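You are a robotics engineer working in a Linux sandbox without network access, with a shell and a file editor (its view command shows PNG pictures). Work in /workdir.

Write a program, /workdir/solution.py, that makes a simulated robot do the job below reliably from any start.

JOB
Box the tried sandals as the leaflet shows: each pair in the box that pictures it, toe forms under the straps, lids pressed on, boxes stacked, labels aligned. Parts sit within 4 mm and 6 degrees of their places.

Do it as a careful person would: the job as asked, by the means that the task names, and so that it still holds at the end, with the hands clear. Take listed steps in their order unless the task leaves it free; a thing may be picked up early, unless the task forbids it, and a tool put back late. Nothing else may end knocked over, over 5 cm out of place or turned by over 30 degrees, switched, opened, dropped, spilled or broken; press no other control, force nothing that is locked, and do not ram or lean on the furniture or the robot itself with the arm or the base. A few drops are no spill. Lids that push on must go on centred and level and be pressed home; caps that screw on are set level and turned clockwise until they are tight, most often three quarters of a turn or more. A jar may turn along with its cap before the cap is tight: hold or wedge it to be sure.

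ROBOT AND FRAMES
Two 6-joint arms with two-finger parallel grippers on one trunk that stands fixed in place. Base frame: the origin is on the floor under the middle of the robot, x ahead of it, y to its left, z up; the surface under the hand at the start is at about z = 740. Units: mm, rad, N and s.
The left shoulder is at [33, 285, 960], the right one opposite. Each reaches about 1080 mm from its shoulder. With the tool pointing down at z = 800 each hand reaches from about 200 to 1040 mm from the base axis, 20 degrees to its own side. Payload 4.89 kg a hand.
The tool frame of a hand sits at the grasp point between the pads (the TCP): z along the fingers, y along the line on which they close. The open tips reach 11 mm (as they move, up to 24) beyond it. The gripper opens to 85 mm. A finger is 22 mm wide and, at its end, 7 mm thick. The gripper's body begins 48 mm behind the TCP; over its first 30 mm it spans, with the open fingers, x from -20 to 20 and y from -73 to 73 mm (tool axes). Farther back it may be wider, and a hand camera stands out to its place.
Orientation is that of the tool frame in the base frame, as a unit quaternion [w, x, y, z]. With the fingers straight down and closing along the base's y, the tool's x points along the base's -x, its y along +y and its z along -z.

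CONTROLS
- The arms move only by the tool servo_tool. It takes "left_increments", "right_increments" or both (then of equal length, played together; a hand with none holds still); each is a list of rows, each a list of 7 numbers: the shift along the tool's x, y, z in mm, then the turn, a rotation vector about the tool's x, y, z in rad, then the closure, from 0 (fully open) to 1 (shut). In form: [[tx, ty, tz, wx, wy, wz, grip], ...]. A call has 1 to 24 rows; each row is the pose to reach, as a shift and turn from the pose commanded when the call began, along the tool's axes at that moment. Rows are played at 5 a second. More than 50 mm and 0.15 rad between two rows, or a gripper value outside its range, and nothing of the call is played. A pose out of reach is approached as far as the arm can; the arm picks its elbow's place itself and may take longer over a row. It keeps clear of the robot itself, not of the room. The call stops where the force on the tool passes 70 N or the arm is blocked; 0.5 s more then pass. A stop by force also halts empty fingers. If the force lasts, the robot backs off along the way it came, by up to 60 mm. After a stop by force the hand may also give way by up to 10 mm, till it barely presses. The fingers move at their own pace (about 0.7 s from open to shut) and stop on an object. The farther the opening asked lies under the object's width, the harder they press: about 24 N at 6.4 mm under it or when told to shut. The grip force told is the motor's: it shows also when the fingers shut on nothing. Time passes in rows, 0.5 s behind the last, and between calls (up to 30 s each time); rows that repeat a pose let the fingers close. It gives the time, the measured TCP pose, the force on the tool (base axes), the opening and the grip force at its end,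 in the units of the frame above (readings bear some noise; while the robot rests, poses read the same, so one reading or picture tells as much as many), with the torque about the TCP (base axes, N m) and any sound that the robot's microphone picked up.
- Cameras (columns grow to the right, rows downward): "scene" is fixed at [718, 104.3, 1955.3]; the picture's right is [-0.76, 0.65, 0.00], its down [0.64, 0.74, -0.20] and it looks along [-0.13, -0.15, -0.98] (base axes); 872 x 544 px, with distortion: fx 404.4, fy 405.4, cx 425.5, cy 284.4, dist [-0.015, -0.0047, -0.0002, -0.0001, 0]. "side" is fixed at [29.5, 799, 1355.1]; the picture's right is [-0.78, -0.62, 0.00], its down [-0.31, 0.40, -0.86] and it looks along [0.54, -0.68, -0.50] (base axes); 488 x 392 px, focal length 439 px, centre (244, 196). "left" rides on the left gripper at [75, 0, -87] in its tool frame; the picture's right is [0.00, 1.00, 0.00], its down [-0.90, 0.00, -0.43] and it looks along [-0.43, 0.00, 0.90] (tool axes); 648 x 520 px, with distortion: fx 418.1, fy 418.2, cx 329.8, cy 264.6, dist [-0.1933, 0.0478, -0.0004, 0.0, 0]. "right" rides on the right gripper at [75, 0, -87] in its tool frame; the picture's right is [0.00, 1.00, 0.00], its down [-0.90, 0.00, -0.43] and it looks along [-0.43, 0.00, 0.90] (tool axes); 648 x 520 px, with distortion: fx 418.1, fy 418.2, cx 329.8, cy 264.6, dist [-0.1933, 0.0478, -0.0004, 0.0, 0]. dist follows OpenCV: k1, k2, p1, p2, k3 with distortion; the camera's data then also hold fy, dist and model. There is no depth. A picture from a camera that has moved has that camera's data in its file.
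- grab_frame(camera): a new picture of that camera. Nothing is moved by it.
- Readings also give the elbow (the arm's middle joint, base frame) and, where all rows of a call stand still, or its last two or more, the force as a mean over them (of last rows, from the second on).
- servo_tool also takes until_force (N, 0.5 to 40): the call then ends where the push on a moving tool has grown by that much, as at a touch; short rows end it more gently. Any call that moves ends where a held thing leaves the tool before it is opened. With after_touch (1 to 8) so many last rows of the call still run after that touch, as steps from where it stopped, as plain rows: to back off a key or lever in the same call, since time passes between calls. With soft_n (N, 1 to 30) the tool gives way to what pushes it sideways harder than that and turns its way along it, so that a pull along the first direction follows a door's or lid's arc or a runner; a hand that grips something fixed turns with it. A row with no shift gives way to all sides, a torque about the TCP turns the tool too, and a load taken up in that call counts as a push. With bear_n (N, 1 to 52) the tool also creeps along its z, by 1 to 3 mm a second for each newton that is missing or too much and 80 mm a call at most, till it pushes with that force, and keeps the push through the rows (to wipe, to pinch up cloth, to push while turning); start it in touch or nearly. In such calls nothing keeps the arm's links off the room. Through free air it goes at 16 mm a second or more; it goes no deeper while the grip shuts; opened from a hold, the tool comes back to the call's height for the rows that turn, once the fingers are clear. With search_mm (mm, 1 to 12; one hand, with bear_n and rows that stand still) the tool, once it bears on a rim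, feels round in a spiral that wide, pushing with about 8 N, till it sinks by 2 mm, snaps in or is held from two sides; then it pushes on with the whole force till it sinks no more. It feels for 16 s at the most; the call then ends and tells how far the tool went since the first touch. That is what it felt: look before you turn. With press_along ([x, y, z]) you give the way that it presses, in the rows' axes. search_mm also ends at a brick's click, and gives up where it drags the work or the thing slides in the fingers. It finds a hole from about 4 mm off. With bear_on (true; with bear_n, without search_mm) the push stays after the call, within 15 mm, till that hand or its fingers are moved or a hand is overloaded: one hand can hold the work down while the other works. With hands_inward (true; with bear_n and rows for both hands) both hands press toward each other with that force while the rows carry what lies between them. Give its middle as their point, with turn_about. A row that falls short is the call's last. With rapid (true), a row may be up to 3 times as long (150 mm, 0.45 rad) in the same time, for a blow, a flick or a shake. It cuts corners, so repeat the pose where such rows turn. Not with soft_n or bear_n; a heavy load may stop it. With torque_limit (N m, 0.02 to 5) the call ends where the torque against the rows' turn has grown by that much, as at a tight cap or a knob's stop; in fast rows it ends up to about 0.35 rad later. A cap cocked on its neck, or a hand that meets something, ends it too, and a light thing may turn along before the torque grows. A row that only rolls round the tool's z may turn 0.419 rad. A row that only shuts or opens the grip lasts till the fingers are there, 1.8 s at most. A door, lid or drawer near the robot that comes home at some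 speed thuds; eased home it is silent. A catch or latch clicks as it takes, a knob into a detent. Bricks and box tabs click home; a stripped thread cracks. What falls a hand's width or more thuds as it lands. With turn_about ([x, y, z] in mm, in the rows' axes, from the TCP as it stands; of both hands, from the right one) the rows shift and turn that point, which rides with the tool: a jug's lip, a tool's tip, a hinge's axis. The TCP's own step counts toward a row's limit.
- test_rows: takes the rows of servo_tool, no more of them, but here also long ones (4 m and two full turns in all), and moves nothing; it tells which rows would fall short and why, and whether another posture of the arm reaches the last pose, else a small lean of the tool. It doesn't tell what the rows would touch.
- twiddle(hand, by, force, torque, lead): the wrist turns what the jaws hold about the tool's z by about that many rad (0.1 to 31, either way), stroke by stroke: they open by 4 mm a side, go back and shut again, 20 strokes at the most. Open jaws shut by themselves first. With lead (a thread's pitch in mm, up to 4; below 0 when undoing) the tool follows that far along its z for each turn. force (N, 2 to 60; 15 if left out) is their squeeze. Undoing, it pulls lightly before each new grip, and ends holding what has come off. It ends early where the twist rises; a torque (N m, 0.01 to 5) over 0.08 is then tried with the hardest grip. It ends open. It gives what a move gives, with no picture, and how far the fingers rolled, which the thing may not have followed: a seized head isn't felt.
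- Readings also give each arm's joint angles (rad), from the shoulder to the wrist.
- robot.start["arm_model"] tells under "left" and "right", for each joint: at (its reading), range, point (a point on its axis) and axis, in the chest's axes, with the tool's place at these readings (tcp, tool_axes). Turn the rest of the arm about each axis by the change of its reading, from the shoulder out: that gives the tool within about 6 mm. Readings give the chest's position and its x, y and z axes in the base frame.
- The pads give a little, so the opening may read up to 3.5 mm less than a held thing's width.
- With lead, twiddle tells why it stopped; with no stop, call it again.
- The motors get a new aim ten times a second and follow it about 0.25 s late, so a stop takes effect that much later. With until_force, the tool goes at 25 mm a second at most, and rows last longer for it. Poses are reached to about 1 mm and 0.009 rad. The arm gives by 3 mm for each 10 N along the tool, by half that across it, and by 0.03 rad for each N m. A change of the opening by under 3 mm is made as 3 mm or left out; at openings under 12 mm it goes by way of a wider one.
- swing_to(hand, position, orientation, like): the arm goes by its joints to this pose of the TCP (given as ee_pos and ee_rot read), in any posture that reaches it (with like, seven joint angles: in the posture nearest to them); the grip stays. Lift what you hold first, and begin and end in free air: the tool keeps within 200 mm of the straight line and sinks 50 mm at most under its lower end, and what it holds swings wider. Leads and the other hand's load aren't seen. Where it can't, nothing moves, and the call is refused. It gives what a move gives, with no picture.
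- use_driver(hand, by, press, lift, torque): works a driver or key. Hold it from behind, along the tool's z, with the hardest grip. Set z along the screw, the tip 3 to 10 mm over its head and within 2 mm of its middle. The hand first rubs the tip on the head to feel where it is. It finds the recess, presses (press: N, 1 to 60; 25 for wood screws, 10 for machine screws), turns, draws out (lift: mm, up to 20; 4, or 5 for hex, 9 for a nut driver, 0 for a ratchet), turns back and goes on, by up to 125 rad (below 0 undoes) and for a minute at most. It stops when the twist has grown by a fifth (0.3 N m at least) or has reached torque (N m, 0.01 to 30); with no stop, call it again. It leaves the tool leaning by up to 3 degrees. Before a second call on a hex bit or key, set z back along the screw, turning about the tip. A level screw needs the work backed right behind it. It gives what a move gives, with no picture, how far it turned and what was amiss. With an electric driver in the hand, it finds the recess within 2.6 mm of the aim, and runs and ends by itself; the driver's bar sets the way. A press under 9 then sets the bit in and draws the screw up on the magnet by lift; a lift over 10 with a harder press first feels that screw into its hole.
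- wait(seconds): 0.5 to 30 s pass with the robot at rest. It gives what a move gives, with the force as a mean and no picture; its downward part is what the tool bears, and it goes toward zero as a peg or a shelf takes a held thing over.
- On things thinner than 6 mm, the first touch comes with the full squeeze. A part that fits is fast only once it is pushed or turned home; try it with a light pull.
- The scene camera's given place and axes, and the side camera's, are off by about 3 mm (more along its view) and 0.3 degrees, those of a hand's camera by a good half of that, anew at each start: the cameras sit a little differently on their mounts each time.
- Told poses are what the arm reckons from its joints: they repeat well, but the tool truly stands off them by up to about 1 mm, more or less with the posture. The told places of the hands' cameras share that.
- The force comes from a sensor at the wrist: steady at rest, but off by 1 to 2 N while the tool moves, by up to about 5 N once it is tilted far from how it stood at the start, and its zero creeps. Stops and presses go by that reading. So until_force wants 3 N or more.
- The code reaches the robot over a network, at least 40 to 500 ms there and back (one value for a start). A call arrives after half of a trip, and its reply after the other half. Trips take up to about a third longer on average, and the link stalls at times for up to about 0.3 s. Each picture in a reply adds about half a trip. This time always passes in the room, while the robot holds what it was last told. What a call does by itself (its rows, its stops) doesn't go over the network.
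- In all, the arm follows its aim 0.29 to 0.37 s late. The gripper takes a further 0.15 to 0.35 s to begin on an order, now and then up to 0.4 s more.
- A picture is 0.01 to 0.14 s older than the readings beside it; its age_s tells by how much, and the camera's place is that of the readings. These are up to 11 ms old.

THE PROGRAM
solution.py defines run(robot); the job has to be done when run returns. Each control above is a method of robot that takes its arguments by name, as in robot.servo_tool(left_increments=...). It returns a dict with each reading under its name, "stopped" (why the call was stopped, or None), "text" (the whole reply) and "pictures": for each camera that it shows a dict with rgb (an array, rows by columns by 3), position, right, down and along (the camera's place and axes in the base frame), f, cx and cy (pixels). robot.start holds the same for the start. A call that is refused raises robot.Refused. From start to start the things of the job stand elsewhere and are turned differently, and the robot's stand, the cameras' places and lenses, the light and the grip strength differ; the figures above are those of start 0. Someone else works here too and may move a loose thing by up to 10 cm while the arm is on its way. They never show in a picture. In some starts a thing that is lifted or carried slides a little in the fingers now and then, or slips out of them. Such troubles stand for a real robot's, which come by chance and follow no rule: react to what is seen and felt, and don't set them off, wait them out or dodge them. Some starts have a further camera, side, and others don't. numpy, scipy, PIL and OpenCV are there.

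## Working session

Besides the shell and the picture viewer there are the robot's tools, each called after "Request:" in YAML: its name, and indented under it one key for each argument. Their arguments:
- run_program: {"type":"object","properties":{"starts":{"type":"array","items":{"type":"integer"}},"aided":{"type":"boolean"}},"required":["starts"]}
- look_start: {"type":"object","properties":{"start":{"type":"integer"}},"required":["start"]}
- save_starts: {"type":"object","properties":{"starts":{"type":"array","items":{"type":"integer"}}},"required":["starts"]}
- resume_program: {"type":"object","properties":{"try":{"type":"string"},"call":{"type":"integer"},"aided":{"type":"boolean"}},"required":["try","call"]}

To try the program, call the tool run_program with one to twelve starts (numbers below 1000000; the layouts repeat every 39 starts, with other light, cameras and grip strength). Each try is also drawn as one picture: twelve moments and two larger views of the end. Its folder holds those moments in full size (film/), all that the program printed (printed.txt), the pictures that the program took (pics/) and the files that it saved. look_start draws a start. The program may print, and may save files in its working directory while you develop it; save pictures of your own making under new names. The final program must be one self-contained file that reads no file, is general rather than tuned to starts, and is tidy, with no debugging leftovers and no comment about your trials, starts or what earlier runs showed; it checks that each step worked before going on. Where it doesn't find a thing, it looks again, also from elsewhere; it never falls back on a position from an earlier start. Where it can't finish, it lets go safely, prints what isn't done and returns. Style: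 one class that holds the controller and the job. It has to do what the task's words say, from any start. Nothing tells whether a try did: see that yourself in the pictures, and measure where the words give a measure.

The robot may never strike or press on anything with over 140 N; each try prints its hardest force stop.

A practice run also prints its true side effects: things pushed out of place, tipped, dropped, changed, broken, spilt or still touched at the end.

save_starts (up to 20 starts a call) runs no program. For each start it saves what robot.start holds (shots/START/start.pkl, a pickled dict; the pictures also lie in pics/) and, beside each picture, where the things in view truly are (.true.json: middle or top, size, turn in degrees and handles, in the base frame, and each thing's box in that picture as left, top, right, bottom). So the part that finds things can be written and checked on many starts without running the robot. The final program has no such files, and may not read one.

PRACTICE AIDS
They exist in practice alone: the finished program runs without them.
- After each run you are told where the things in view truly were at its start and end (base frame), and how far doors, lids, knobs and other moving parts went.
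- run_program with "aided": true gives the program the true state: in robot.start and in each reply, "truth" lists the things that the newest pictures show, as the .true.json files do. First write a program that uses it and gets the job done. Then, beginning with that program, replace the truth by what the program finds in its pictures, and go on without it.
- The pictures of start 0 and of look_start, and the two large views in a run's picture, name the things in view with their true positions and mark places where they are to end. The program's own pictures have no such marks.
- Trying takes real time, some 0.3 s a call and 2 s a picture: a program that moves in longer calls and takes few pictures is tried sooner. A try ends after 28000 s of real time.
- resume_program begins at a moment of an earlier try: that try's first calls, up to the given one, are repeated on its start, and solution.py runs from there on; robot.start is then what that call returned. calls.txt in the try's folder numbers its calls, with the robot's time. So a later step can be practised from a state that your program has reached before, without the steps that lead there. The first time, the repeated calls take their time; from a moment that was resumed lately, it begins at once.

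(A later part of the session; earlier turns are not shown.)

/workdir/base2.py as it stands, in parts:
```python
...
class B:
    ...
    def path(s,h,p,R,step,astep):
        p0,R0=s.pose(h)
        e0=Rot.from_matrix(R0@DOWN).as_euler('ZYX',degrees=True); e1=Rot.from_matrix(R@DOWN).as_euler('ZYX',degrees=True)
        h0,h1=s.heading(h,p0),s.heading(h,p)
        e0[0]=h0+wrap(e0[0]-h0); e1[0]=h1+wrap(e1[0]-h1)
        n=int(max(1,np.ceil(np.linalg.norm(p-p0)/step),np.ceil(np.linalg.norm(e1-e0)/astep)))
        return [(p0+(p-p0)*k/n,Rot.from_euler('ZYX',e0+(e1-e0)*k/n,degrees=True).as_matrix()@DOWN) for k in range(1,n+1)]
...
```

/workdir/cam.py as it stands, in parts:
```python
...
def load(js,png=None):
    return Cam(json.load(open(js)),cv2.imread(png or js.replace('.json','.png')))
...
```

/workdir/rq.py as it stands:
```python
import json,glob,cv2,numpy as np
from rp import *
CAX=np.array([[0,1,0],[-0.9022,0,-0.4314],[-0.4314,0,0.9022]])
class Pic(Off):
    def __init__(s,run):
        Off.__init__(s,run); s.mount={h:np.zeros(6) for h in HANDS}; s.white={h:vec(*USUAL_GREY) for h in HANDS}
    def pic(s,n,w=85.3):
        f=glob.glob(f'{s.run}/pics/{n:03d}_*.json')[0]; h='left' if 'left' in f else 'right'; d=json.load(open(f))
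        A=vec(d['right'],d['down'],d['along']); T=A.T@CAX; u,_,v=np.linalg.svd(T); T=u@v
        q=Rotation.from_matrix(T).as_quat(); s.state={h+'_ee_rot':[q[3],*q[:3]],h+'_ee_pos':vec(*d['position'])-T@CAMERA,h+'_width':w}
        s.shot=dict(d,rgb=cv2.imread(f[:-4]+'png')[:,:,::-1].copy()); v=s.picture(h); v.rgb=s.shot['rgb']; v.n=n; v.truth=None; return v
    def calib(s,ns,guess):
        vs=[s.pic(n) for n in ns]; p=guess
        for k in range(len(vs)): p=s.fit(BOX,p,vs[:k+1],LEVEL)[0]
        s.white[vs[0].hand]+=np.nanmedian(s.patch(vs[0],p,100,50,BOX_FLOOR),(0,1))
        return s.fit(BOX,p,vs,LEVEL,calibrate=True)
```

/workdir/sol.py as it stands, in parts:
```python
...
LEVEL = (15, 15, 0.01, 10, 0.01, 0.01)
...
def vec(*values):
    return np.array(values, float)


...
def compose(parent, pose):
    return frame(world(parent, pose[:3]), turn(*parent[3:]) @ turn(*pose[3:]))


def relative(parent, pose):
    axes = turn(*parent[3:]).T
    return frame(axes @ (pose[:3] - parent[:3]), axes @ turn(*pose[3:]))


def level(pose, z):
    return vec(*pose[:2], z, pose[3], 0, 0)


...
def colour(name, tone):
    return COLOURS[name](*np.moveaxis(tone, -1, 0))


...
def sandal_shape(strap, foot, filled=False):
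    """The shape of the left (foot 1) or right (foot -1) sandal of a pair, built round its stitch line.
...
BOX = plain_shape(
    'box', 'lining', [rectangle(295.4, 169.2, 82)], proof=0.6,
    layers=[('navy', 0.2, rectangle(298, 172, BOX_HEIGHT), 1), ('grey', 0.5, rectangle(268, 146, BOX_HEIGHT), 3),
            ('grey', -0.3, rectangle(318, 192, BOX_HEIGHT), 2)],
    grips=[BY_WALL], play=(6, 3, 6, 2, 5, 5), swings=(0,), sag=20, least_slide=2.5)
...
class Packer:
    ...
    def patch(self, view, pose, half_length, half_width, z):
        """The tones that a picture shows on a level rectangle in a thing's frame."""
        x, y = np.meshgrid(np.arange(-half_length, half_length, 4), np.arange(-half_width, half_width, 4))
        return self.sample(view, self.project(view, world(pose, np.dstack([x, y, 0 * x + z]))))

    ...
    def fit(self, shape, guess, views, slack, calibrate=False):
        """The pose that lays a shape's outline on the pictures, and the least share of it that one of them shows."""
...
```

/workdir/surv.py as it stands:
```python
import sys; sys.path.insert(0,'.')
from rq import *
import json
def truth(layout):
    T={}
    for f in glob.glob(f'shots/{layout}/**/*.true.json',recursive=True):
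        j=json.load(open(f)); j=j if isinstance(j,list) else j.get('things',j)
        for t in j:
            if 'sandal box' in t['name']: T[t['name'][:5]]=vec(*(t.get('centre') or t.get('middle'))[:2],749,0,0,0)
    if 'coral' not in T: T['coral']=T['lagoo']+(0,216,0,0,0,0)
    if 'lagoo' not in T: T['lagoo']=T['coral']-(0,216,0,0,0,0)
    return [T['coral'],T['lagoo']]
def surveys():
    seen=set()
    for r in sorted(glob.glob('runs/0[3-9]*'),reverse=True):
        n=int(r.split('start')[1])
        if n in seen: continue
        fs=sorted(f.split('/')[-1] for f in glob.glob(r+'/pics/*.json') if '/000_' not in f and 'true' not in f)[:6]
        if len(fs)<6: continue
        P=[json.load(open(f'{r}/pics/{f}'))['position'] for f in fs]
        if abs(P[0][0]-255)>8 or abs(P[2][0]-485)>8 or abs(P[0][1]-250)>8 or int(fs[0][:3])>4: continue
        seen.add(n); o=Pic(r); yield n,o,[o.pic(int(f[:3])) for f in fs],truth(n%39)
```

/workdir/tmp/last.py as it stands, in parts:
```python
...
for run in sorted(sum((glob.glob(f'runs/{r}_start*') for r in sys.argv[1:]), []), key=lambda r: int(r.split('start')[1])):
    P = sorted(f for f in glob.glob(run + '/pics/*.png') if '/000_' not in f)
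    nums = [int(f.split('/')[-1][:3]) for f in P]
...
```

```bash
cd /workdir && cat > tmp/carries.py <<'EOF'
import glob, json, sys, numpy as np
for run in sorted(sum((glob.glob(f'runs/{r}_start*') for r in sys.argv[1:]), []), key=lambda r: int(r.split('start')[1])):
    P = sorted(f for f in glob.glob(run + '/pics/*.json') if '/000_' not in f)
    S = [(f.split('/')[-1][:-5], np.array(json.load(open(f))['position'])) for f in P]
    out = []; i = 18
    while i < len(S) - 2:
        (n0, a), (n1, b), (n2, c), (n3, d) = S[i - 1:i + 3]
        if n0[4:] == n1[4:] and np.hypot(*(a - b)[:2]) < 60 and 35 < a[2] - b[2] < 90 and b[2] < 1015:
            out.append(f'{n1[:5]}:{b[2]:.0f}>{c[2]:.0f}>{d[2]:.0f}'); i += 2
        i += 1
    print(run[-3:], len(out), ' '.join(out))
EOF
python tmp/carries.py 084 085
```

```text
t87 10 067_r:888>1007>900 097_l:887>1005>899 125_l:854>974>882 175_l:854>972>880 295_r:907>1127>1013 313_r:1004>1124>1014 336_l:885>1104>998 364_r:886>1106>1000 390_r:854>1074>981 433_r:855>1072>981
t88 8 068_r:884>1007>901 098_l:887>1007>902 126_l:870>975>882 184_l:864>976>885 302_r:907>1125>1014 328_l:886>1106>998 355_r:886>1107>998 381_r:854>1072>982
t89 10 068_r:887>1007>900 092_r:891>1008>900 120_l:888>1008>901 148_l:855>975>883 197_l:862>973>887 313_r:906>1124>1013 339_l:886>1106>1006 365_r:886>1104>1000 392_r:855>1072>981 435_r:854>1073>981
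t90 9 067_r:887>1006>897 097_l:886>1007>900 124_l:854>973>881 174_l:868>975>883 292_r:907>1125>1014 316_l:885>1104>1000 343_r:886>1105>998 369_r:866>1075>983 413_r:855>1072>981
t91 9 066_r:888>1007>900 096_l:887>1007>901 123_l:853>974>881 173_l:854>972>879 293_r:907>1125>1015 317_l:886>1106>1000 344_r:886>1107>999 374_r:854>1071>981 417_r:854>1073>980
t92 11 072_r:887>1006>899 102_l:888>1006>900 129_l:854>974>880 177_l:854>973>879 303_r:907>1124>1014 321_r:1004>1124>1012 344_l:885>1105>1000 372_r:886>1105>999 398_r:854>1076>1076 415_r:856>1074>982 458_r:855>1073>981
t93 12 068_r:888>1006>901 101_l:886>1007>898 132_l:854>975>882 183_l:855>1000>999 210_l:863>983>871 231_l:854>974>881 348_r:906>1123>1013 373_l:886>1102>997 399_r:886>1104>997 426_r:846>1076>1101 440_r:854>1073>981 482_r:855>1073>981
t94 11 068_r:888>1007>900 098_l:887>1008>902 136_l:854>974>882 185_r:855>975>881 309_r:906>1125>1014 327_r:1005>1125>1014 350_l:885>1107>997 378_r:885>1104>997 404_r:862>1072>980 452_l:854>1072>978 473_l:971>1072>979
t95 10 068_r:877>1008>900 098_l:888>1008>902 125_l:855>974>883 175_l:855>975>880 305_r:906>1125>1014 323_r:1004>1124>1014 347_l:886>1106>998 374_r:886>1108>1002 404_r:854>1071>980 453_r:854>1071>980
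t96 9 068_r:887>1009>900 098_l:887>1009>900 125_l:855>976>884 175_l:854>974>879 299_r:907>1125>1014 323_l:885>1106>999 350_r:886>1109>1000 380_r:857>1076>984 423_r:859>1074>980
t97 9 070_r:892>1007>900 100_l:887>1008>900 127_l:855>976>883 175_l:854>974>882 293_r:906>1124>1012 317_l:884>1101>995 344_r:886>1106>997 374_r:859>1075>980 417_r:855>1070>982
t98 9 067_r:888>1004>898 097_l:888>1007>900 125_l:854>974>883 173_l:854>973>879 304_r:907>1124>1014 328_l:885>1103>997 355_r:886>1104>999 385_r:854>1071>981 428_r:854>1073>979
t99 9 067_r:888>1008>901 097_l:887>1008>898 124_l:854>973>884 173_l:855>975>882 289_r:907>1125>1015 312_l:886>1106>996 340_r:885>1103>999 366_r:855>1073>980 409_r:855>1074>981
100 12 066_r:888>1007>900 096_l:887>1006>900 123_l:854>974>882 171_l:854>975>971 182_l:884>1018>1004 197_l:873>973>880 313_r:906>1124>1013 331_r:1005>1125>1014 354_l:884>1102>996 382_r:886>1107>999 408_r:854>1072>979 451_r:854>1072>980
101 9 070_r:885>1004>896 100_l:887>1006>900 128_l:854>976>882 179_l:854>973>879 306_r:906>1124>1014 331_l:886>1108>999 360_r:887>1108>1001 386_r:846>1075>983 441_r:842>1073>981
102 10 069_r:880>1009>901 099_l:887>1003>898 127_l:868>975>882 178_l:854>973>879 310_r:907>1124>1014 328_r:1005>1124>1013 352_l:886>1105>998 381_r:886>1107>996 408_r:852>1071>980 451_r:848>1075>981
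103 9 068_r:887>1007>899 098_l:887>1008>898 126_l:854>972>882 184_l:842>974>878 302_r:906>1124>1014 326_l:886>1107>996 354_r:886>1106>999 380_r:855>1074>981 423_r:854>1072>980
104 10 077_r:888>1006>901 107_l:888>1008>900 134_l:862>974>884 182_l:854>974>880 301_r:907>1124>1014 325_l:886>1106>996 352_r:886>1106>1000 384_r:855>1072>982 405_r:972>1072>982 451_r:855>1073>980
```

```bash
cd /workdir && python - <<'EOF'
import glob, cv2, numpy as np
rows=[]
for run,n,k in (('084_start92',398,7),('085_start93',183,7),('085_start93',426,7),('085_start100',171,7),('085_start94',452,7),('085_start104',384,7),('084_start89',68,7)):
    P=[f for f in sorted(glob.glob(f'runs/{run}/pics/*.png')) if int(f.split('/')[-1][:3])>=n][:k]
    T=[]
    for f in P:
        im=cv2.resize(cv2.imread(f),(200,160),interpolation=cv2.INTER_AREA); cv2.putText(im,run[9:]+':'+f.split('/')[-1][:5],(3,13),0,0.45,(0,255,255),1); T.append(im)
    rows.append(np.hstack(T))
cv2.imwrite('tmp/m.png',np.vstack(rows))
EOF
cat > tmp/hidden.py <<'EOF'
import sys; sys.path.insert(0,'.')
from rq import *
from surv import truth
for run in sorted(sum((glob.glob(f'runs/{r}_start*') for r in sys.argv[1:]), []), key=lambda r: int(r.split('start')[1])):
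    o=Pic(run[5:]); P=sorted(f for f in glob.glob(run+'/pics/*.png') if '/000_' not in f); ns=[int(f.split('/')[-1][:3]) for f in P]
    meta=[json.load(open(f[:-3]+'json')) for f in P]
    k=next(i for i in range(8,30) if abs(meta[i][ 'position'][2]-1125)<6 and abs(meta[i+1]['position'][2]-1175)<6 and abs(meta[i+3]['position'][2]-1035)<8)
    p,q=o.calib(ns[k:k+4],truth(int(run.split('start')[1])%39)[0]); o.calib(ns[k+4:k+8],p); out=[]
    for strap,z,cam in (('coral',749,1120),('teal',847,1218)):
        for i in range(len(P)-1,0,-1):
            if abs(meta[i]['position'][2]-cam)>3: continue
            v=o.pic(ns[i]); box,q=o.fit(BOX,level(p,z),[v],LEVEL)
            if q>0.6 and np.nanmean(colour(strap,o.patch(v,box,120,70,40)))>0.1: break
        for foot in (1,-1):
            place=compose(box,vec(0,43*foot,4,90-90*foot,0,0)); s,q=o.fit(sandal_shape(strap,foot,True),place,[v],LEVEL); e=relative(place,s)
            out.append(f'{strap[0]}{"LR"[foot<0]} {np.hypot(*e[:2]):.1f}mm {abs(e[3]):.1f}deg q{q:.2f}')
    print(run.split('start')[1],' | '.join(out))
EOF
python tmp/hidden.py 084 085
```

```text
87 cL 0.6mm 0.5deg q0.69 | cR 2.4mm 2.1deg q0.64 | tL 2.2mm 0.4deg q0.68 | tR 0.8mm 0.4deg q0.70
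88 cL 0.9mm 0.6deg q0.67 | cR 1.8mm 0.9deg q0.65 | tL 1.2mm 0.6deg q0.67 | tR 1.3mm 0.1deg q0.68
89 cL 0.9mm 0.5deg q0.68 | cR 1.8mm 1.2deg q0.64 | tL 1.2mm 0.8deg q0.69 | tR 0.9mm 0.8deg q0.68
90 cL 0.5mm 0.3deg q0.69 | cR 1.8mm 0.5deg q0.65 | tL 0.9mm 0.0deg q0.66 | tR 0.6mm 0.3deg q0.69
91 cL 0.3mm 0.3deg q0.64 | cR 2.0mm 1.4deg q0.65 | tL 1.4mm 0.0deg q0.69 | tR 0.6mm 0.1deg q0.69
92 cL 0.6mm 0.2deg q0.66 | cR 0.6mm 1.2deg q0.63 | tL 1.0mm 0.0deg q0.68 | tR 0.3mm 0.3deg q0.64
93 cL 1.1mm 0.5deg q0.70 | cR 1.3mm 1.5deg q0.64 | tL 1.3mm 0.1deg q0.68 | tR 0.6mm 0.9deg q0.69
94 cL 0.3mm 0.6deg q0.67 | cR 2.0mm 1.2deg q0.65 | tL 0.9mm 0.6deg q0.67 | tR 0.8mm 0.0deg q0.67
95 cL 1.6mm 0.6deg q0.67 | cR 1.7mm 1.5deg q0.65 | tL 0.9mm 0.4deg q0.69 | tR 0.7mm 0.5deg q0.63
96 cL 1.3mm 0.0deg q0.69 | cR 1.9mm 1.1deg q0.65 | tL 0.9mm 0.9deg q0.68 | tR 1.5mm 0.3deg q0.68
97 cL 1.5mm 0.1deg q0.68 | cR 1.2mm 1.4deg q0.62 | tL 1.9mm 0.1deg q0.68 | tR 1.3mm 0.3deg q0.64
98 cL 0.3mm 0.6deg q0.71 | cR 2.5mm 1.4deg q0.63 | tL 0.7mm 0.1deg q0.66 | tR 0.7mm 0.1deg q0.68
99 cL 0.7mm 0.2deg q0.69 | cR 0.6mm 0.6deg q0.65 | tL 2.0mm 0.2deg q0.68 | tR 1.1mm 0.2deg q0.69
100 cL 1.0mm 0.0deg q0.68 | cR 0.8mm 0.6deg q0.65 | tL 1.5mm 0.3deg q0.69 | tR 1.1mm 0.3deg q0.69
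101 cL 0.9mm 0.1deg q0.68 | cR 2.4mm 2.3deg q0.64 | tL 2.0mm 1.0deg q0.68 | tR 0.8mm 0.1deg q0.69
102 cL 0.3mm 0.4deg q0.67 | cR 2.2mm 1.2deg q0.65 | tL 1.4mm 0.0deg q0.69 | tR 0.4mm 0.4deg q0.69
103 cL 0.4mm 0.3deg q0.67 | cR 2.6mm 1.7deg q0.64 | tL 1.0mm 0.2deg q0.69 | tR 1.0mm 0.3deg q0.69
104 cL 1.3mm 0.1deg q0.68 | cR 1.2mm 1.3deg q0.64 | tL 0.5mm 0.6deg q0.69 | tR 0.6mm 0.4deg q0.68
```

View /workdir/tmp/m.png

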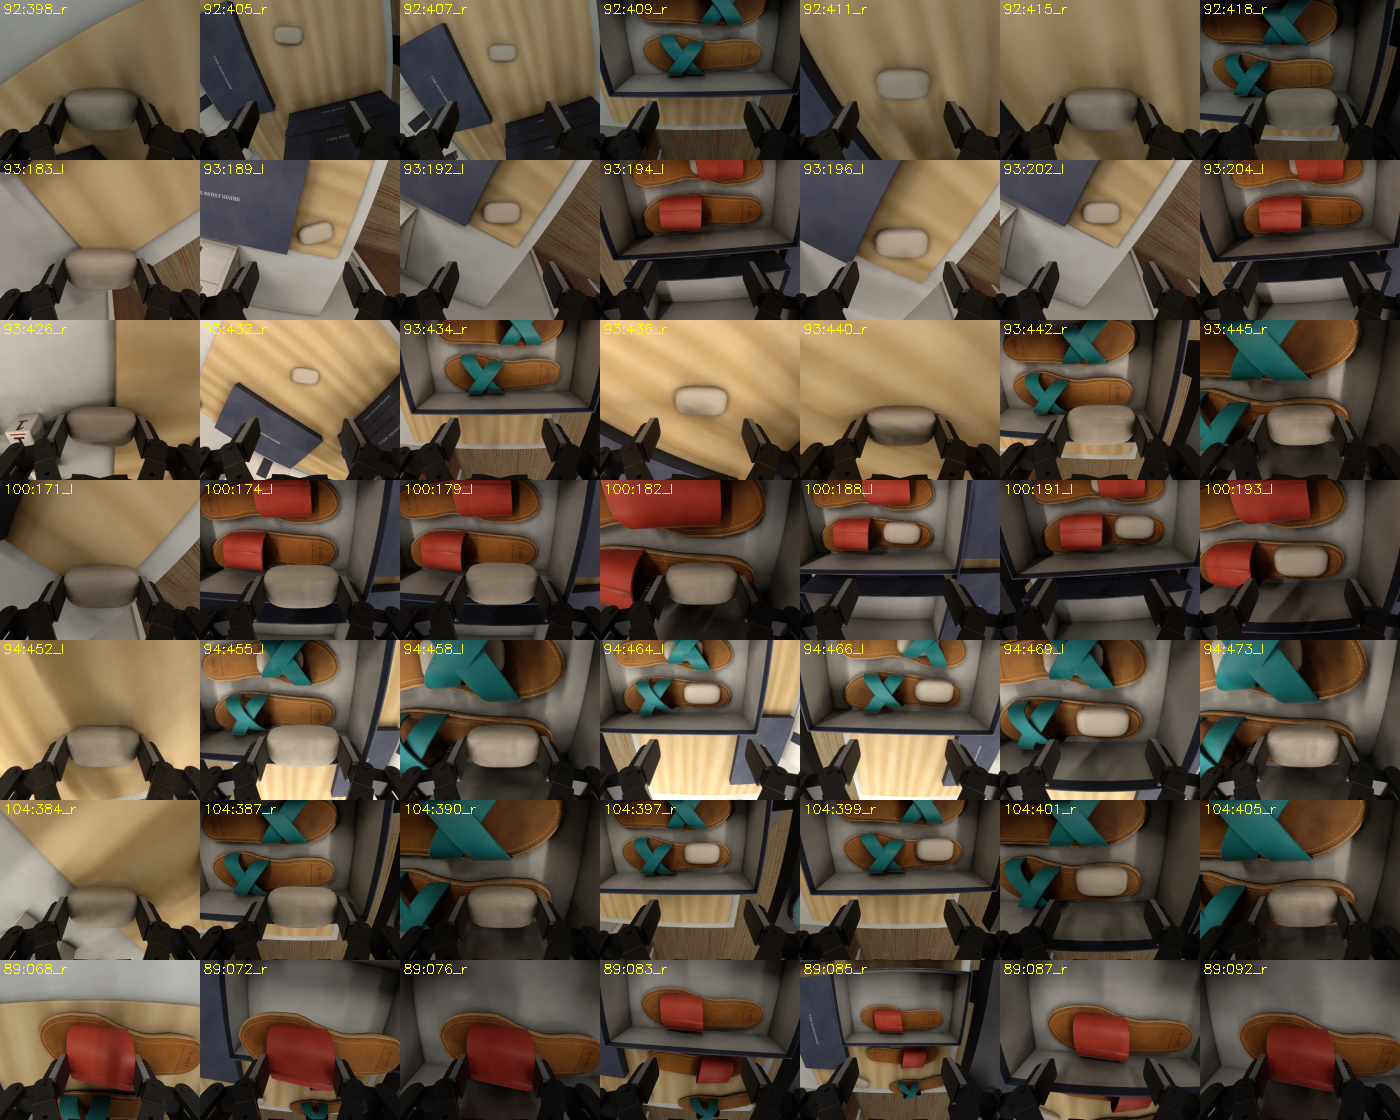

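Request:
run_program:
  starts: [114,115,116,117,118,119,120,121,122,123,124,125]

```text
start 114: the program ran to its end; ended at 1251 s after 517 calls; force stops 0; side effects: none; picture: runs/086_start114/film.png
truly, at the start (base frame, mm): coral slide sandal middle [413.0, -390.0, 775.0], turned -3.0 degrees; toe form middle [627.0, 408.0, 758.0], turned -165.0 degrees; coral slide sandal middle [437.0, 270.0, 775.0], turned 177.0 degrees; toe form middle [617.0, -454.0, 756.0], turned 145.0 degrees; lagoon sandal box middle [440.0, -113.0, 797.0], turned -90.0 degrees; teal cross-strap sandal middle [413.0, 380.0, 774.0], turned -177.0 degrees; toe form middle [815.0, 397.0, 756.0], turned 114.0 degrees; teal cross-strap sandal middle [437.0, -280.0, 774.0], turned 3.0 degrees; toe form middle [715.0, -442.0, 758.0], turned 87.0 degrees; navy box lid middle [712.0, 167.0, 763.0], turned 180.0 degrees; navy box lid middle [712.0, -177.0, 763.0], turned 180.0 degrees; coral sandal box middle [440.0, 103.0, 797.0], turned -90.0 degrees; returns board middle [540.0, -5.0, 744.0], turned -90.0 degrees; number one cube middle [580.0, -534.0, 754.0], turned -88.0 degrees; number nine cube middle [642.0, -534.0, 754.0], turned -89.0 degrees; boxing leaflet middle [932.0, 1.0, 873.0], turned -90.0 degrees
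truly, at the end (base frame, mm): coral slide sandal middle [440.0, 146.0, 779.0], turned 1.0 degrees; toe form middle [465.0, 148.0, 774.0], turned 2.0 degrees; coral slide sandal middle [439.0, 60.0, 779.0], turned 179.0 degrees; lagoon sandal box middle [441.0, 102.0, 895.0], turned -90.0 degrees; teal cross-strap sandal middle [440.0, 147.0, 876.0], turned 0.0 degrees; toe form middle [415.0, 63.0, 774.0], turned 1.0 degrees; toe form middle [417.0, 61.0, 872.0], turned 2.0 degrees; navy box lid middle [440.0, 103.0, 833.0], turned -90.0 degrees; navy box lid middle [441.0, 102.0, 931.0], turned -90.0 degrees; number one cube middle [580.0, -534.0, 754.0], turned -88.0 degrees; number nine cube middle [580.0, -596.0, 754.0], turned -94.0 degrees; number two cube middle [580.0, -658.0, 754.0], turned -85.0 degrees; number nine cube middle [580.0, -720.0, 754.0], turned -90.0 degrees

start 115: the program ran to its end; ended at 1192 s after 476 calls; force stops 0; side effects: none; picture: runs/086_start115/film.png
truly, at the start (base frame, mm): coral slide sandal middle [463.0, -439.0, 775.0], turned -3.0 degrees; toe form middle [627.0, 323.0, 758.0], turned -108.0 degrees; coral slide sandal middle [487.0, 221.0, 775.0], turned 177.0 degrees; toe form middle [672.0, -432.0, 758.0], turned -98.0 degrees; lagoon sandal box middle [490.0, -163.0, 797.0], turned -90.0 degrees; teal cross-strap sandal middle [455.0, 377.0, 774.0], turned -1.0 degrees; toe form middle [811.0, 376.0, 758.0], turned 162.0 degrees; teal cross-strap sandal middle [487.0, -330.0, 774.0], turned 3.0 degrees; toe form middle [851.0, -508.0, 755.0], turned -180.0 degrees; navy box lid middle [762.0, 117.0, 763.0], turned -180.0 degrees; navy box lid middle [762.0, -227.0, 763.0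], turned -180.0 degrees; coral sandal box middle [490.0, 53.0, 797.0], turned -90.0 degrees; returns board middle [590.0, -55.0, 744.0], turned -90.0 degrees; number one cube middle [630.0, -584.0, 754.0], turned -88.0 degrees; number nine cube middle [692.0, -584.0, 754.0], turned -89.0 degrees; number three cube middle [754.0, -584.0, 754.0], turned -92.0 degrees
truly, at the end (base frame, mm): coral slide sandal middle [489.0, 100.0, 779.0], turned 0.0 degrees; toe form middle [515.0, 102.0, 774.0], turned 2.0 degrees; toe form middle [518.0, 101.0, 872.0], turned 3.0 degrees; lagoon sandal box middle [492.0, 56.0, 895.0], turned -90.0 degrees; teal cross-strap sandal middle [493.0, 101.0, 876.0], turned 0.0 degrees; toe form middle [468.0, 14.0, 774.0], turned 0.0 degrees; teal cross-strap sandal middle [492.0, 13.0, 876.0], turned -179.0 degrees; toe form middle [467.0, 14.0, 872.0], turned -178.0 degrees; navy box lid middle [491.0, 56.0, 833.0], turned -89.0 degrees; navy box lid middle [492.0, 56.0, 931.0], turned -89.0 degrees; number one cube middle [630.0, -584.0, 754.0], turned -88.0 degrees

start 116: the program ran to its end; ended at 1249 s after 490 calls; force stops 0; side effects: none; picture: runs/086_start116/film.png
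truly, at the start (base frame, mm): coral slide sandal middle [501.0, -405.0, 774.0], turned -143.0 degrees; toe form middle [765.0, 458.0, 758.0], turned -47.0 degrees; coral slide sandal middle [587.0, 320.0, 775.0], turned 177.0 degrees; toe form middle [759.0, -353.0, 758.0], turned 56.0 degrees; lagoon sandal box middle [590.0, -63.0, 797.0], turned -90.0 degrees; teal cross-strap sandal middle [563.0, 430.0, 774.0], turned -177.0 degrees; toe form middle [905.0, 458.0, 758.0], turned -70.0 degrees; teal cross-strap sandal middle [587.0, -230.0, 774.0], turned 3.0 degrees; toe form middle [927.0, -369.0, 758.0], turned -10.0 degrees; navy box lid middle [862.0, 217.0, 763.0], turned 180.0 degrees; navy box lid middle [862.0, -127.0, 763.0], turned 180.0 degrees; coral sandal box middle [590.0, 153.0, 797.0], turned -90.0 degrees; returns board middle [690.0, 45.0, 744.0], turned -90.0 degrees
truly, at the end (base frame, mm): coral slide sandal middle [589.0, 196.0, 779.0], turned 1.0 degrees; toe form middle [614.0, 200.0, 872.0], turned -179.0 degrees; lagoon sandal box middle [591.0, 153.0, 895.0], turned -90.0 degrees; teal cross-strap sandal middle [592.0, 198.0, 876.0], turned 0.0 degrees; toe form middle [567.0, 112.0, 774.0], turned 179.0 degrees; teal cross-strap sandal middle [591.0, 110.0, 876.0], turned 179.0 degrees; toe form middle [566.0, 111.0, 872.0], turned -179.0 degrees; navy box lid middle [591.0, 154.0, 833.0], turned -90.0 degrees; navy box lid middle [591.0, 153.0, 931.0], turned -90.0 degrees

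start 117: the program ran to its end; ended at 1381 s after 499 calls; force stops 0; side effects: none; picture: runs/086_start117/film.png
truly, at the start (base frame, mm): coral slide sandal middle [417.0, -444.0, 775.0], turned 2.0 degrees; toe form middle [659.0, 382.0, 758.0], turned -27.0 degrees; coral slide sandal middle [487.0, 270.0, 775.0], turned 177.0 degrees; toe form middle [685.0, -395.0, 758.0], turned 174.0 degrees; lagoon sandal box middle [490.0, -113.0, 797.0], turned -90.0 degrees; teal cross-strap sandal middle [463.0, 380.0, 774.0], turned -177.0 degrees; toe form middle [775.0, 425.0, 758.0], turned 138.0 degrees; teal cross-strap sandal middle [487.0, -280.0, 774.0], turned 3.0 degrees; toe form middle [791.0, -453.0, 757.0], turned -70.0 degrees; navy box lid middle [762.0, 167.0, 763.0], turned 180.0 degrees; navy box lid middle [762.0, -177.0, 763.0], turned 180.0 degrees; coral sandal box middle [490.0, 103.0, 797.0], turned -90.0 degrees; number one cube middle [630.0, -534.0, 754.0], turned -88.0 degrees; returns board middle [590.0, -5.0, 744.0], turned -90.0 degrees; number nine cube middle [692.0, -534.0, 754.0], turned -89.0 degrees; number nine cube middle [630.0, -596.0, 754.0], turned -94.0 degrees
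truly, at the end (base frame, mm): coral slide sandal middle [490.0, 146.0, 779.0], turned 0.0 degrees; toe form middle [515.0, 147.0, 774.0], turned -1.0 degrees; coral slide sandal middle [489.0, 58.0, 779.0], turned 178.0 degrees; lagoon sandal box middle [490.0, 102.0, 895.0], turned -90.0 degrees; teal cross-strap sandal middle [491.0, 146.0, 876.0], turned 0.0 degrees; toe form middle [466.0, 61.0, 774.0], turned 0.0 degrees; toe form middle [465.0, 61.0, 872.0], turned -179.0 degrees; navy box lid middle [490.0, 103.0, 833.0], turned -90.0 degrees; navy box lid middle [490.0, 102.0, 931.0], turned -90.0 degrees; number one cube middle [630.0, -534.0, 754.0], turned -88.0 degrees; number nine cube middle [630.0, -596.0, 754.0], turned -94.0 degrees

start 118: the program ran to its end; ended at 1237 s after 507 calls; force stops 0; side effects: none; picture: runs/086_start118/film.png
truly, at the start (base frame, mm): coral slide sandal middle [317.0, -563.0, 774.0], turned 88.0 degrees; toe form middle [592.0, 321.0, 758.0], turned -54.0 degrees; coral slide sandal middle [387.0, 171.0, 775.0], turned 177.0 degrees; toe form middle [434.0, -476.0, 758.0], turned 165.0 degrees; lagoon sandal box middle [390.0, -213.0, 797.0], turned -90.0 degrees; teal cross-strap sandal middle [363.0, 303.0, 774.0], turned 162.0 degrees; toe form middle [727.0, 295.0, 758.0], turned 28.0 degrees; teal cross-strap sandal middle [387.0, -380.0, 774.0], turned 3.0 degrees; toe form middle [687.0, -534.0, 758.0], turned 165.0 degrees; navy box lid middle [662.0, 67.0, 763.0], turned -180.0 degrees; navy box lid middle [662.0, -277.0, 763.0], turned -180.0 degrees; coral sandal box middle [390.0, 3.0, 797.0], turned -90.0 degrees; returns board middle [490.0, -105.0, 744.0],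 turned -90.0 degrees; number nine cube middle [592.0, -634.0, 754.0], turned -89.0 degrees; number three cube middle [654.0, -634.0, 754.0], turned -92.0 degrees; number one cube middle [530.0, -634.0, 754.0], turned -88.0 degrees
truly, at the end (base frame, mm): coral slide sandal middle [391.0, 47.0, 779.0], turned 1.0 degrees; toe form middle [416.0, 49.0, 774.0], turned 1.0 degrees; coral slide sandal middle [390.0, -39.0, 779.0], turned 179.0 degrees; toe form middle [416.0, 49.0, 872.0], turned 0.0 degrees; lagoon sandal box middle [392.0, 5.0, 895.0], turned -89.0 degrees; teal cross-strap sandal middle [391.0, 49.0, 876.0], turned 1.0 degrees; toe form middle [367.0, -36.0, 774.0], turned 0.0 degrees; toe form middle [367.0, -38.0, 872.0], turned -177.0 degrees; navy box lid middle [391.0, 4.0, 833.0], turned -90.0 degrees; navy box lid middle [392.0, 5.0, 931.0], turned -90.0 degrees; number one cube middle [530.0, -634.0, 754.0], turned -88.0 degrees; number nine cube middle [530.0, -696.0, 754.0], turned -94.0 degrees; number nine cube middle [592.0, -634.0, 754.0], turned -89.0 degrees; number two cube middle [530.0, -758.0, 754.0], turned -85.0 degrees; number two cube middle [592.0, -696.0, 754.0], turned -98.0 degrees

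start 119: the program ran to its end; ended at 1315 s after 462 calls; force stops 0; side effects: none; picture: runs/086_start119/film.png
truly, at the start (base frame, mm): coral slide sandal middle [413.0, -440.0, 775.0], turned -3.0 degrees; toe form middle [635.0, 385.0, 758.0], turned 125.0 degrees; coral slide sandal middle [437.0, 220.0, 775.0], turned 177.0 degrees; toe form middle [624.0, -484.0, 758.0], turned -71.0 degrees; lagoon sandal box middle [440.0, -163.0, 797.0], turned -90.0 degrees; teal cross-strap sandal middle [437.0, 357.0, 774.0], turned 172.0 degrees; toe form middle [796.0, 353.0, 758.0], turned -87.0 degrees; teal cross-strap sandal middle [437.0, -330.0, 774.0], turned 3.0 degrees; toe form middle [774.0, -455.0, 758.0], turned 153.0 degrees; navy box lid middle [712.0, 117.0, 763.0], turned 180.0 degrees; navy box lid middle [712.0, -227.0, 763.0], turned 180.0 degrees; coral sandal box middle [440.0, 53.0, 797.0], turned -90.0 degrees; returns board middle [540.0, -55.0, 744.0], turned -90.0 degrees; number one cube middle [580.0, -584.0, 754.0], turned -88.0 degrees; number nine cube middle [642.0, -584.0, 754.0], turned -89.0 degrees
truly, at the end (base frame, mm): coral slide sandal middle [442.0, 97.0, 779.0], turned -1.0 degrees; toe form middle [466.0, 97.0, 774.0], turned -179.0 degrees; coral slide sandal middle [440.0, 9.0, 779.0], turned 178.0 degrees; toe form middle [467.0, 97.0, 872.0], turned 0.0 degrees; lagoon sandal box middle [441.0, 53.0, 895.0], turned -90.0 degrees; teal cross-strap sandal middle [442.0, 97.0, 876.0], turned -1.0 degrees; toe form middle [415.0, 10.0, 774.0], turned 179.0 degrees; toe form middle [419.0, 14.0, 872.0], turned 0.0 degrees; navy box lid middle [441.0, 53.0, 833.0], turned -90.0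 degrees; navy box lid middle [441.0, 53.0, 931.0], turned -90.0 degrees; number one cube middle [580.0, -584.0, 754.0], turned -88.0 degrees; number nine cube middle [580.0, -646.0, 754.0], turned -94.0 degrees; number two cube middle [580.0, -708.0, 754.0], turned -85.0 degrees

start 120: the program ran to its end; ended at 1343 s after 498 calls; force stops 0; side effects: none; picture: runs/086_start120/film.png
truly, at the start (base frame, mm): coral slide sandal middle [423.0, -395.0, 775.0], turned 2.0 degrees; toe form middle [607.0, 453.0, 758.0], turned 18.0 degrees; coral slide sandal middle [437.0, 320.0, 775.0], turned 177.0 degrees; toe form middle [604.0, -353.0, 758.0], turned 170.0 degrees; lagoon sandal box middle [440.0, -63.0, 797.0], turned -90.0 degrees; teal cross-strap sandal middle [413.0, 430.0, 774.0], turned -177.0 degrees; toe form middle [729.0, 494.0, 756.0], turned 153.0 degrees; teal cross-strap sandal middle [437.0, -230.0, 774.0], turned 3.0 degrees; toe form middle [744.0, -386.0, 758.0], turned -174.0 degrees; navy box lid middle [712.0, 217.0, 763.0], turned 180.0 degrees; navy box lid middle [712.0, -127.0, 763.0], turned 180.0 degrees; coral sandal box middle [440.0, 153.0, 797.0], turned -90.0 degrees; number nine cube middle [642.0, -484.0, 754.0], turned -89.0 degrees; number three cube middle [704.0, -484.0, 754.0], turned -92.0 degrees; number one cube middle [580.0, -484.0, 754.0], turned -88.0 degrees; returns board middle [540.0, 45.0, 744.0], turned -90.0 degrees
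truly, at the end (base frame, mm): coral slide sandal middle [439.0, 195.0, 779.0], turned 0.0 degrees; toe form middle [464.0, 197.0, 774.0], turned -179.0 degrees; coral slide sandal middle [440.0, 108.0, 779.0], turned 179.0 degrees; toe form middle [463.0, 197.0, 872.0], turned -180.0 degrees; lagoon sandal box middle [440.0, 151.0, 895.0], turned -90.0 degrees; teal cross-strap sandal middle [440.0, 196.0, 876.0], turned 0.0 degrees; toe form middle [416.0, 112.0, 774.0], turned 0.0 degrees; toe form middle [415.0, 110.0, 872.0], turned -180.0 degrees; navy box lid middle [440.0, 152.0, 833.0], turned -90.0 degrees; navy box lid middle [440.0, 151.0, 931.0], turned -90.0 degrees; number nine cube middle [580.0, -546.0, 754.0], turned -94.0 degrees; number two cube middle [580.0, -608.0, 754.0], turned -85.0 degrees; number one cube middle [580.0, -484.0, 754.0], turned -88.0 degrees; number nine cube middle [580.0, -670.0, 754.0], turned -90.0 degrees

start 121: the program ran to its end; ended at 1409 s after 503 calls; force stops 0; side effects: none; picture: runs/086_start121/film.png
truly, at the start (base frame, mm): coral slide sandal middle [529.0, -305.0, 775.0], turned 176.0 degrees; toe form middle [710.0, 501.0, 758.0], turned -49.0 degrees; coral slide sandal middle [537.0, 370.0, 775.0], turned 177.0 degrees; toe form middle [720.0, -340.0, 758.0], turned -121.0 degrees; lagoon sandal box middle [540.0, -13.0, 797.0], turned -90.0 degrees; teal cross-strap sandal middle [483.0, 502.0, 774.0], turned -5.0 degrees; toe form middle [891.0, 481.0, 758.0], turned -93.0 degrees; teal cross-strap sandal middle [537.0, -180.0, 774.0], turned 3.0 degrees; toe form middle [820.0, -352.0, 757.0], turned 155.0 degrees; navy box lid middle [812.0, 267.0, 763.0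], turned 180.0 degrees; navy box lid middle [812.0, -77.0, 763.0], turned 180.0 degrees; coral sandal box middle [540.0, 203.0, 797.0], turned -90.0 degrees; number one cube middle [680.0, -434.0, 754.0], turned -88.0 degrees; number nine cube middle [742.0, -434.0, 754.0], turned -89.0 degrees; number nine cube middle [680.0, -496.0, 754.0], turned -94.0 degrees; number three cube middle [804.0, -434.0, 754.0], turned -92.0 degrees
truly, at the end (base frame, mm): coral slide sandal middle [539.0, 247.0, 779.0], turned 0.0 degrees; toe form middle [565.0, 249.0, 774.0], turned 3.0 degrees; coral slide sandal middle [540.0, 159.0, 779.0], turned 179.0 degrees; lagoon sandal box middle [541.0, 203.0, 895.0], turned -90.0 degrees; teal cross-strap sandal middle [542.0, 248.0, 876.0], turned -1.0 degrees; toe form middle [516.0, 160.0, 774.0], turned -179.0 degrees; toe form middle [515.0, 161.0, 872.0], turned 179.0 degrees; navy box lid middle [541.0, 203.0, 833.0], turned -90.0 degrees; navy box lid middle [541.0, 203.0, 931.0], turned -90.0 degrees

start 122: the program ran to its end; ended at 1300 s after 479 calls; force stops 0; side effects: none; picture: runs/086_start122/film.png
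truly, at the start (base frame, mm): coral slide sandal middle [463.0, -489.0, 775.0], turned -3.0 degrees; toe form middle [650.0, 316.0, 758.0], turned 100.0 degrees; coral slide sandal middle [487.0, 171.0, 775.0], turned 177.0 degrees; toe form middle [630.0, -518.0, 758.0], turned -71.0 degrees; lagoon sandal box middle [490.0, -213.0, 797.0], turned -90.0 degrees; teal cross-strap sandal middle [463.0, 280.0, 774.0], turned -177.0 degrees; toe form middle [822.0, 350.0, 754.0], turned 180.0 degrees; teal cross-strap sandal middle [487.0, -380.0, 774.0], turned 3.0 degrees; toe form middle [865.0, -511.0, 756.0], turned 144.0 degrees; navy box lid middle [762.0, 67.0, 763.0], turned -180.0 degrees; navy box lid middle [762.0, -277.0, 763.0], turned -180.0 degrees; coral sandal box middle [490.0, 3.0, 797.0], turned -90.0 degrees; number one cube middle [630.0, -634.0, 754.0], turned -88.0 degrees; number nine cube middle [692.0, -634.0, 754.0], turned -89.0 degrees; number three cube middle [754.0, -634.0, 754.0], turned -92.0 degrees; number nine cube middle [630.0, -696.0, 754.0], turned -94.0 degrees
truly, at the end (base frame, mm): coral slide sandal middle [489.0, 47.0, 779.0], turned 0.0 degrees; toe form middle [514.0, 46.0, 774.0], turned -180.0 degrees; coral slide sandal middle [489.0, -41.0, 779.0], turned 179.0 degrees; lagoon sandal box middle [489.0, 3.0, 895.0], turned -90.0 degrees; teal cross-strap sandal middle [487.0, 47.0, 876.0], turned 1.0 degrees; toe form middle [465.0, -38.0, 774.0], turned -1.0 degrees; toe form middle [464.0, -39.0, 872.0], turned -4.0 degrees; navy box lid middle [490.0, 3.0, 833.0], turned -90.0 degrees; navy box lid middle [489.0, 3.0, 931.0], turned -89.0 degrees

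start 123: the program ran to its end; ended at 1433 s after 518 calls; force stops 0; side effects: none; picture: runs/086_start123/film.png
truly, at the start (base frame, mm): coral slide sandal middle [339.0, -418.0, 775.0], turned -3.0 degrees; toe form middle [567.0, 420.0, 758.0], turned 140.0 degrees; coral slide sandal middle [387.0, 270.0, 775.0], turned 177.0 degrees; toe form middle [539.0, -433.0, 758.0], turned 52.0 degrees; lagoon sandal box middle [390.0, -113.0, 797.0], turned -90.0 degrees; teal cross-strap sandal middle [327.0, 423.0, 774.0], turned 1.0 degrees; toe form middle [679.0, 445.0, 756.0], turned -159.0 degrees; teal cross-strap sandal middle [387.0, -280.0, 774.0], turned 3.0 degrees; toe form middle [645.0, -392.0, 758.0], turned 104.0 degrees; navy box lid middle [662.0, 167.0, 763.0], turned 180.0 degrees; navy box lid middle [662.0, -177.0, 763.0], turned 180.0 degrees; coral sandal box middle [390.0, 103.0, 797.0], turned -90.0 degrees; returns board middle [490.0, -5.0, 744.0], turned -90.0 degrees; boxing leaflet middle [878.0, -15.0, 873.0], turned -90.0 degrees; number one cube middle [530.0, -534.0, 754.0], turned -88.0 degrees
truly, at the end (base frame, mm): coral slide sandal middle [390.0, 147.0, 779.0], turned 1.0 degrees; toe form middle [414.0, 148.0, 774.0], turned -179.0 degrees; coral slide sandal middle [391.0, 60.0, 779.0], turned 179.0 degrees; toe form middle [415.0, 147.0, 872.0], turned -179.0 degrees; lagoon sandal box middle [392.0, 103.0, 895.0], turned -90.0 degrees; teal cross-strap sandal middle [392.0, 146.0, 876.0], turned 0.0 degrees; toe form middle [367.0, 59.0, 774.0], turned -179.0 degrees; toe form middle [368.0, 61.0, 872.0], turned 2.0 degrees; navy box lid middle [391.0, 103.0, 833.0], turned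 -90.0 degrees; navy box lid middle [392.0, 103.0, 931.0], turned -90.0 degrees; number one cube middle [530.0, -534.0, 754.0], turned -88.0 degrees; number nine cube middle [530.0, -596.0, 754.0], turned -94.0 degrees; number two cube middle [530.0, -658.0, 754.0], turned -85.0 degrees; number nine cube middle [530.0, -720.0, 754.0], turned -90.0 degrees; number nine cube middle [592.0, -534.0, 754.0], turned -89.0 degrees; number two cube middle [592.0, -596.0, 754.0], turned -98.0 degrees

start 124: the program ran to its end; ended at 1185 s after 484 calls; force stops 0; side effects: none; picture: runs/086_start124/film.png
truly, at the start (base frame, mm): coral slide sandal middle [493.0, -461.0, 773.0], turned -10.0 degrees; toe form middle [735.0, 385.0, 758.0], turned -174.0 degrees; coral slide sandal middle [537.0, 270.0, 775.0], turned 177.0 degrees; toe form middle [732.0, -458.0, 756.0], turned -56.0 degrees; lagoon sandal box middle [540.0, -113.0, 797.0], turned -90.0 degrees; teal cross-strap sandal middle [554.0, 427.0, 774.0], turned -4.0 degrees; toe form middle [842.0, 416.0, 758.0], turned -89.0 degrees; teal cross-strap sandal middle [537.0, -280.0, 774.0], turned 3.0 degrees; toe form middle [830.0, -452.0, 756.0], turned 6.0 degrees; navy box lid middle [812.0, 167.0, 763.0], turned 180.0 degrees; navy box lid middle [812.0, -177.0, 763.0], turned 180.0 degrees; coral sandal box middle [540.0, 103.0, 797.0], turned -90.0 degrees; returns board middle [640.0, -5.0, 744.0], turned -90.0 degrees; number one cube middle [680.0, -534.0, 754.0], turned -88.0 degrees; number nine cube middle [742.0, -534.0, 754.0], turned -89.0 degrees; number nine cube middle [680.0, -596.0, 754.0], turned -94.0 degrees
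truly, at the end (base frame, mm): coral slide sandal middle [541.0, 145.0, 779.0], turned 0.0 degrees; toe form middle [565.0, 147.0, 774.0], turned -179.0 degrees; coral slide sandal middle [540.0, 58.0, 779.0], turned 179.0 degrees; toe form middle [567.0, 146.0, 872.0], turned 0.0 degrees; lagoon sandal box middle [542.0, 101.0, 895.0], turned -90.0 degrees; teal cross-strap sandal middle [542.0, 146.0, 876.0], turned 0.0 degrees; toe form middle [516.0, 60.0, 774.0], turned -176.0 degrees; toe form middle [519.0, 59.0, 872.0], turned 1.0 degrees; navy box lid middle [541.0, 103.0, 833.0], turned -90.0 degrees; navy box lid middle [542.0, 101.0, 931.0], turned -90.0 degrees

start 125: the program ran to its end; ended at 1253 s after 533 calls; force stops 0; side effects: none; picture: runs/086_start125/film.png
truly, at the start (base frame, mm): coral slide sandal middle [413.0, -340.0, 775.0], turned -3.0 degrees; toe form middle [582.0, 476.0, 758.0], turned 92.0 degrees; coral slide sandal middle [437.0, 320.0, 775.0], turned 177.0 degrees; toe form middle [582.0, -378.0, 758.0], turned -75.0 degrees; lagoon sandal box middle [440.0, -63.0, 797.0], turned -90.0 degrees; teal cross-strap sandal middle [413.0, 430.0, 774.0], turned -177.0 degrees; toe form middle [749.0, 492.0, 756.0], turned 9.0 degrees; teal cross-strap sandal middle [437.0, -230.0, 774.0], turned 3.0 degrees; toe form middle [768.0, -408.0, 756.0], turned 59.0 degrees; navy box lid middle [712.0, 217.0, 763.0], turned 180.0 degrees; navy box lid middle [712.0, -127.0, 763.0], turned 180.0 degrees; coral sandal box middle [440.0, 153.0, 797.0], turned -90.0 degrees; returns board middle [540.0, 45.0, 744.0], turned -90.0 degrees; number one cube middle [580.0, -484.0, 754.0], turned -88.0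 degrees; boxing leaflet middle [925.0, 9.0, 873.0], turned -90.0 degrees; number nine cube middle [642.0, -484.0, 754.0], turned -89.0 degrees
truly, at the end (base frame, mm): coral slide sandal middle [440.0, 194.0, 779.0], turned 1.0 degrees; toe form middle [464.0, 196.0, 774.0], turned -178.0 degrees; toe form middle [466.0, 196.0, 872.0], turned 1.0 degrees; lagoon sandal box middle [442.0, 151.0, 895.0], turned -90.0 degrees; teal cross-strap sandal middle [441.0, 194.0, 876.0], turned 1.0 degrees; toe form middle [416.0, 109.0, 774.0], turned -177.0 degrees; teal cross-strap sandal middle [442.0, 109.0, 876.0], turned -179.0 degrees; toe form middle [418.0, 110.0, 872.0], turned 1.0 degrees; navy box lid middle [440.0, 152.0, 833.0], turned -90.0 degrees; navy box lid middle [442.0, 151.0, 931.0], turned -90.0 degrees; number nine cube middle [580.0, -546.0, 754.0], turned -94.0 degrees; number two cube middle [580.0, -608.0, 754.0], turned -85.0 degrees; number one cube middle [580.0, -484.0, 754.0], turned -88.0 degrees; number nine cube middle [580.0, -670.0, 754.0], turned -90.0 degrees
```

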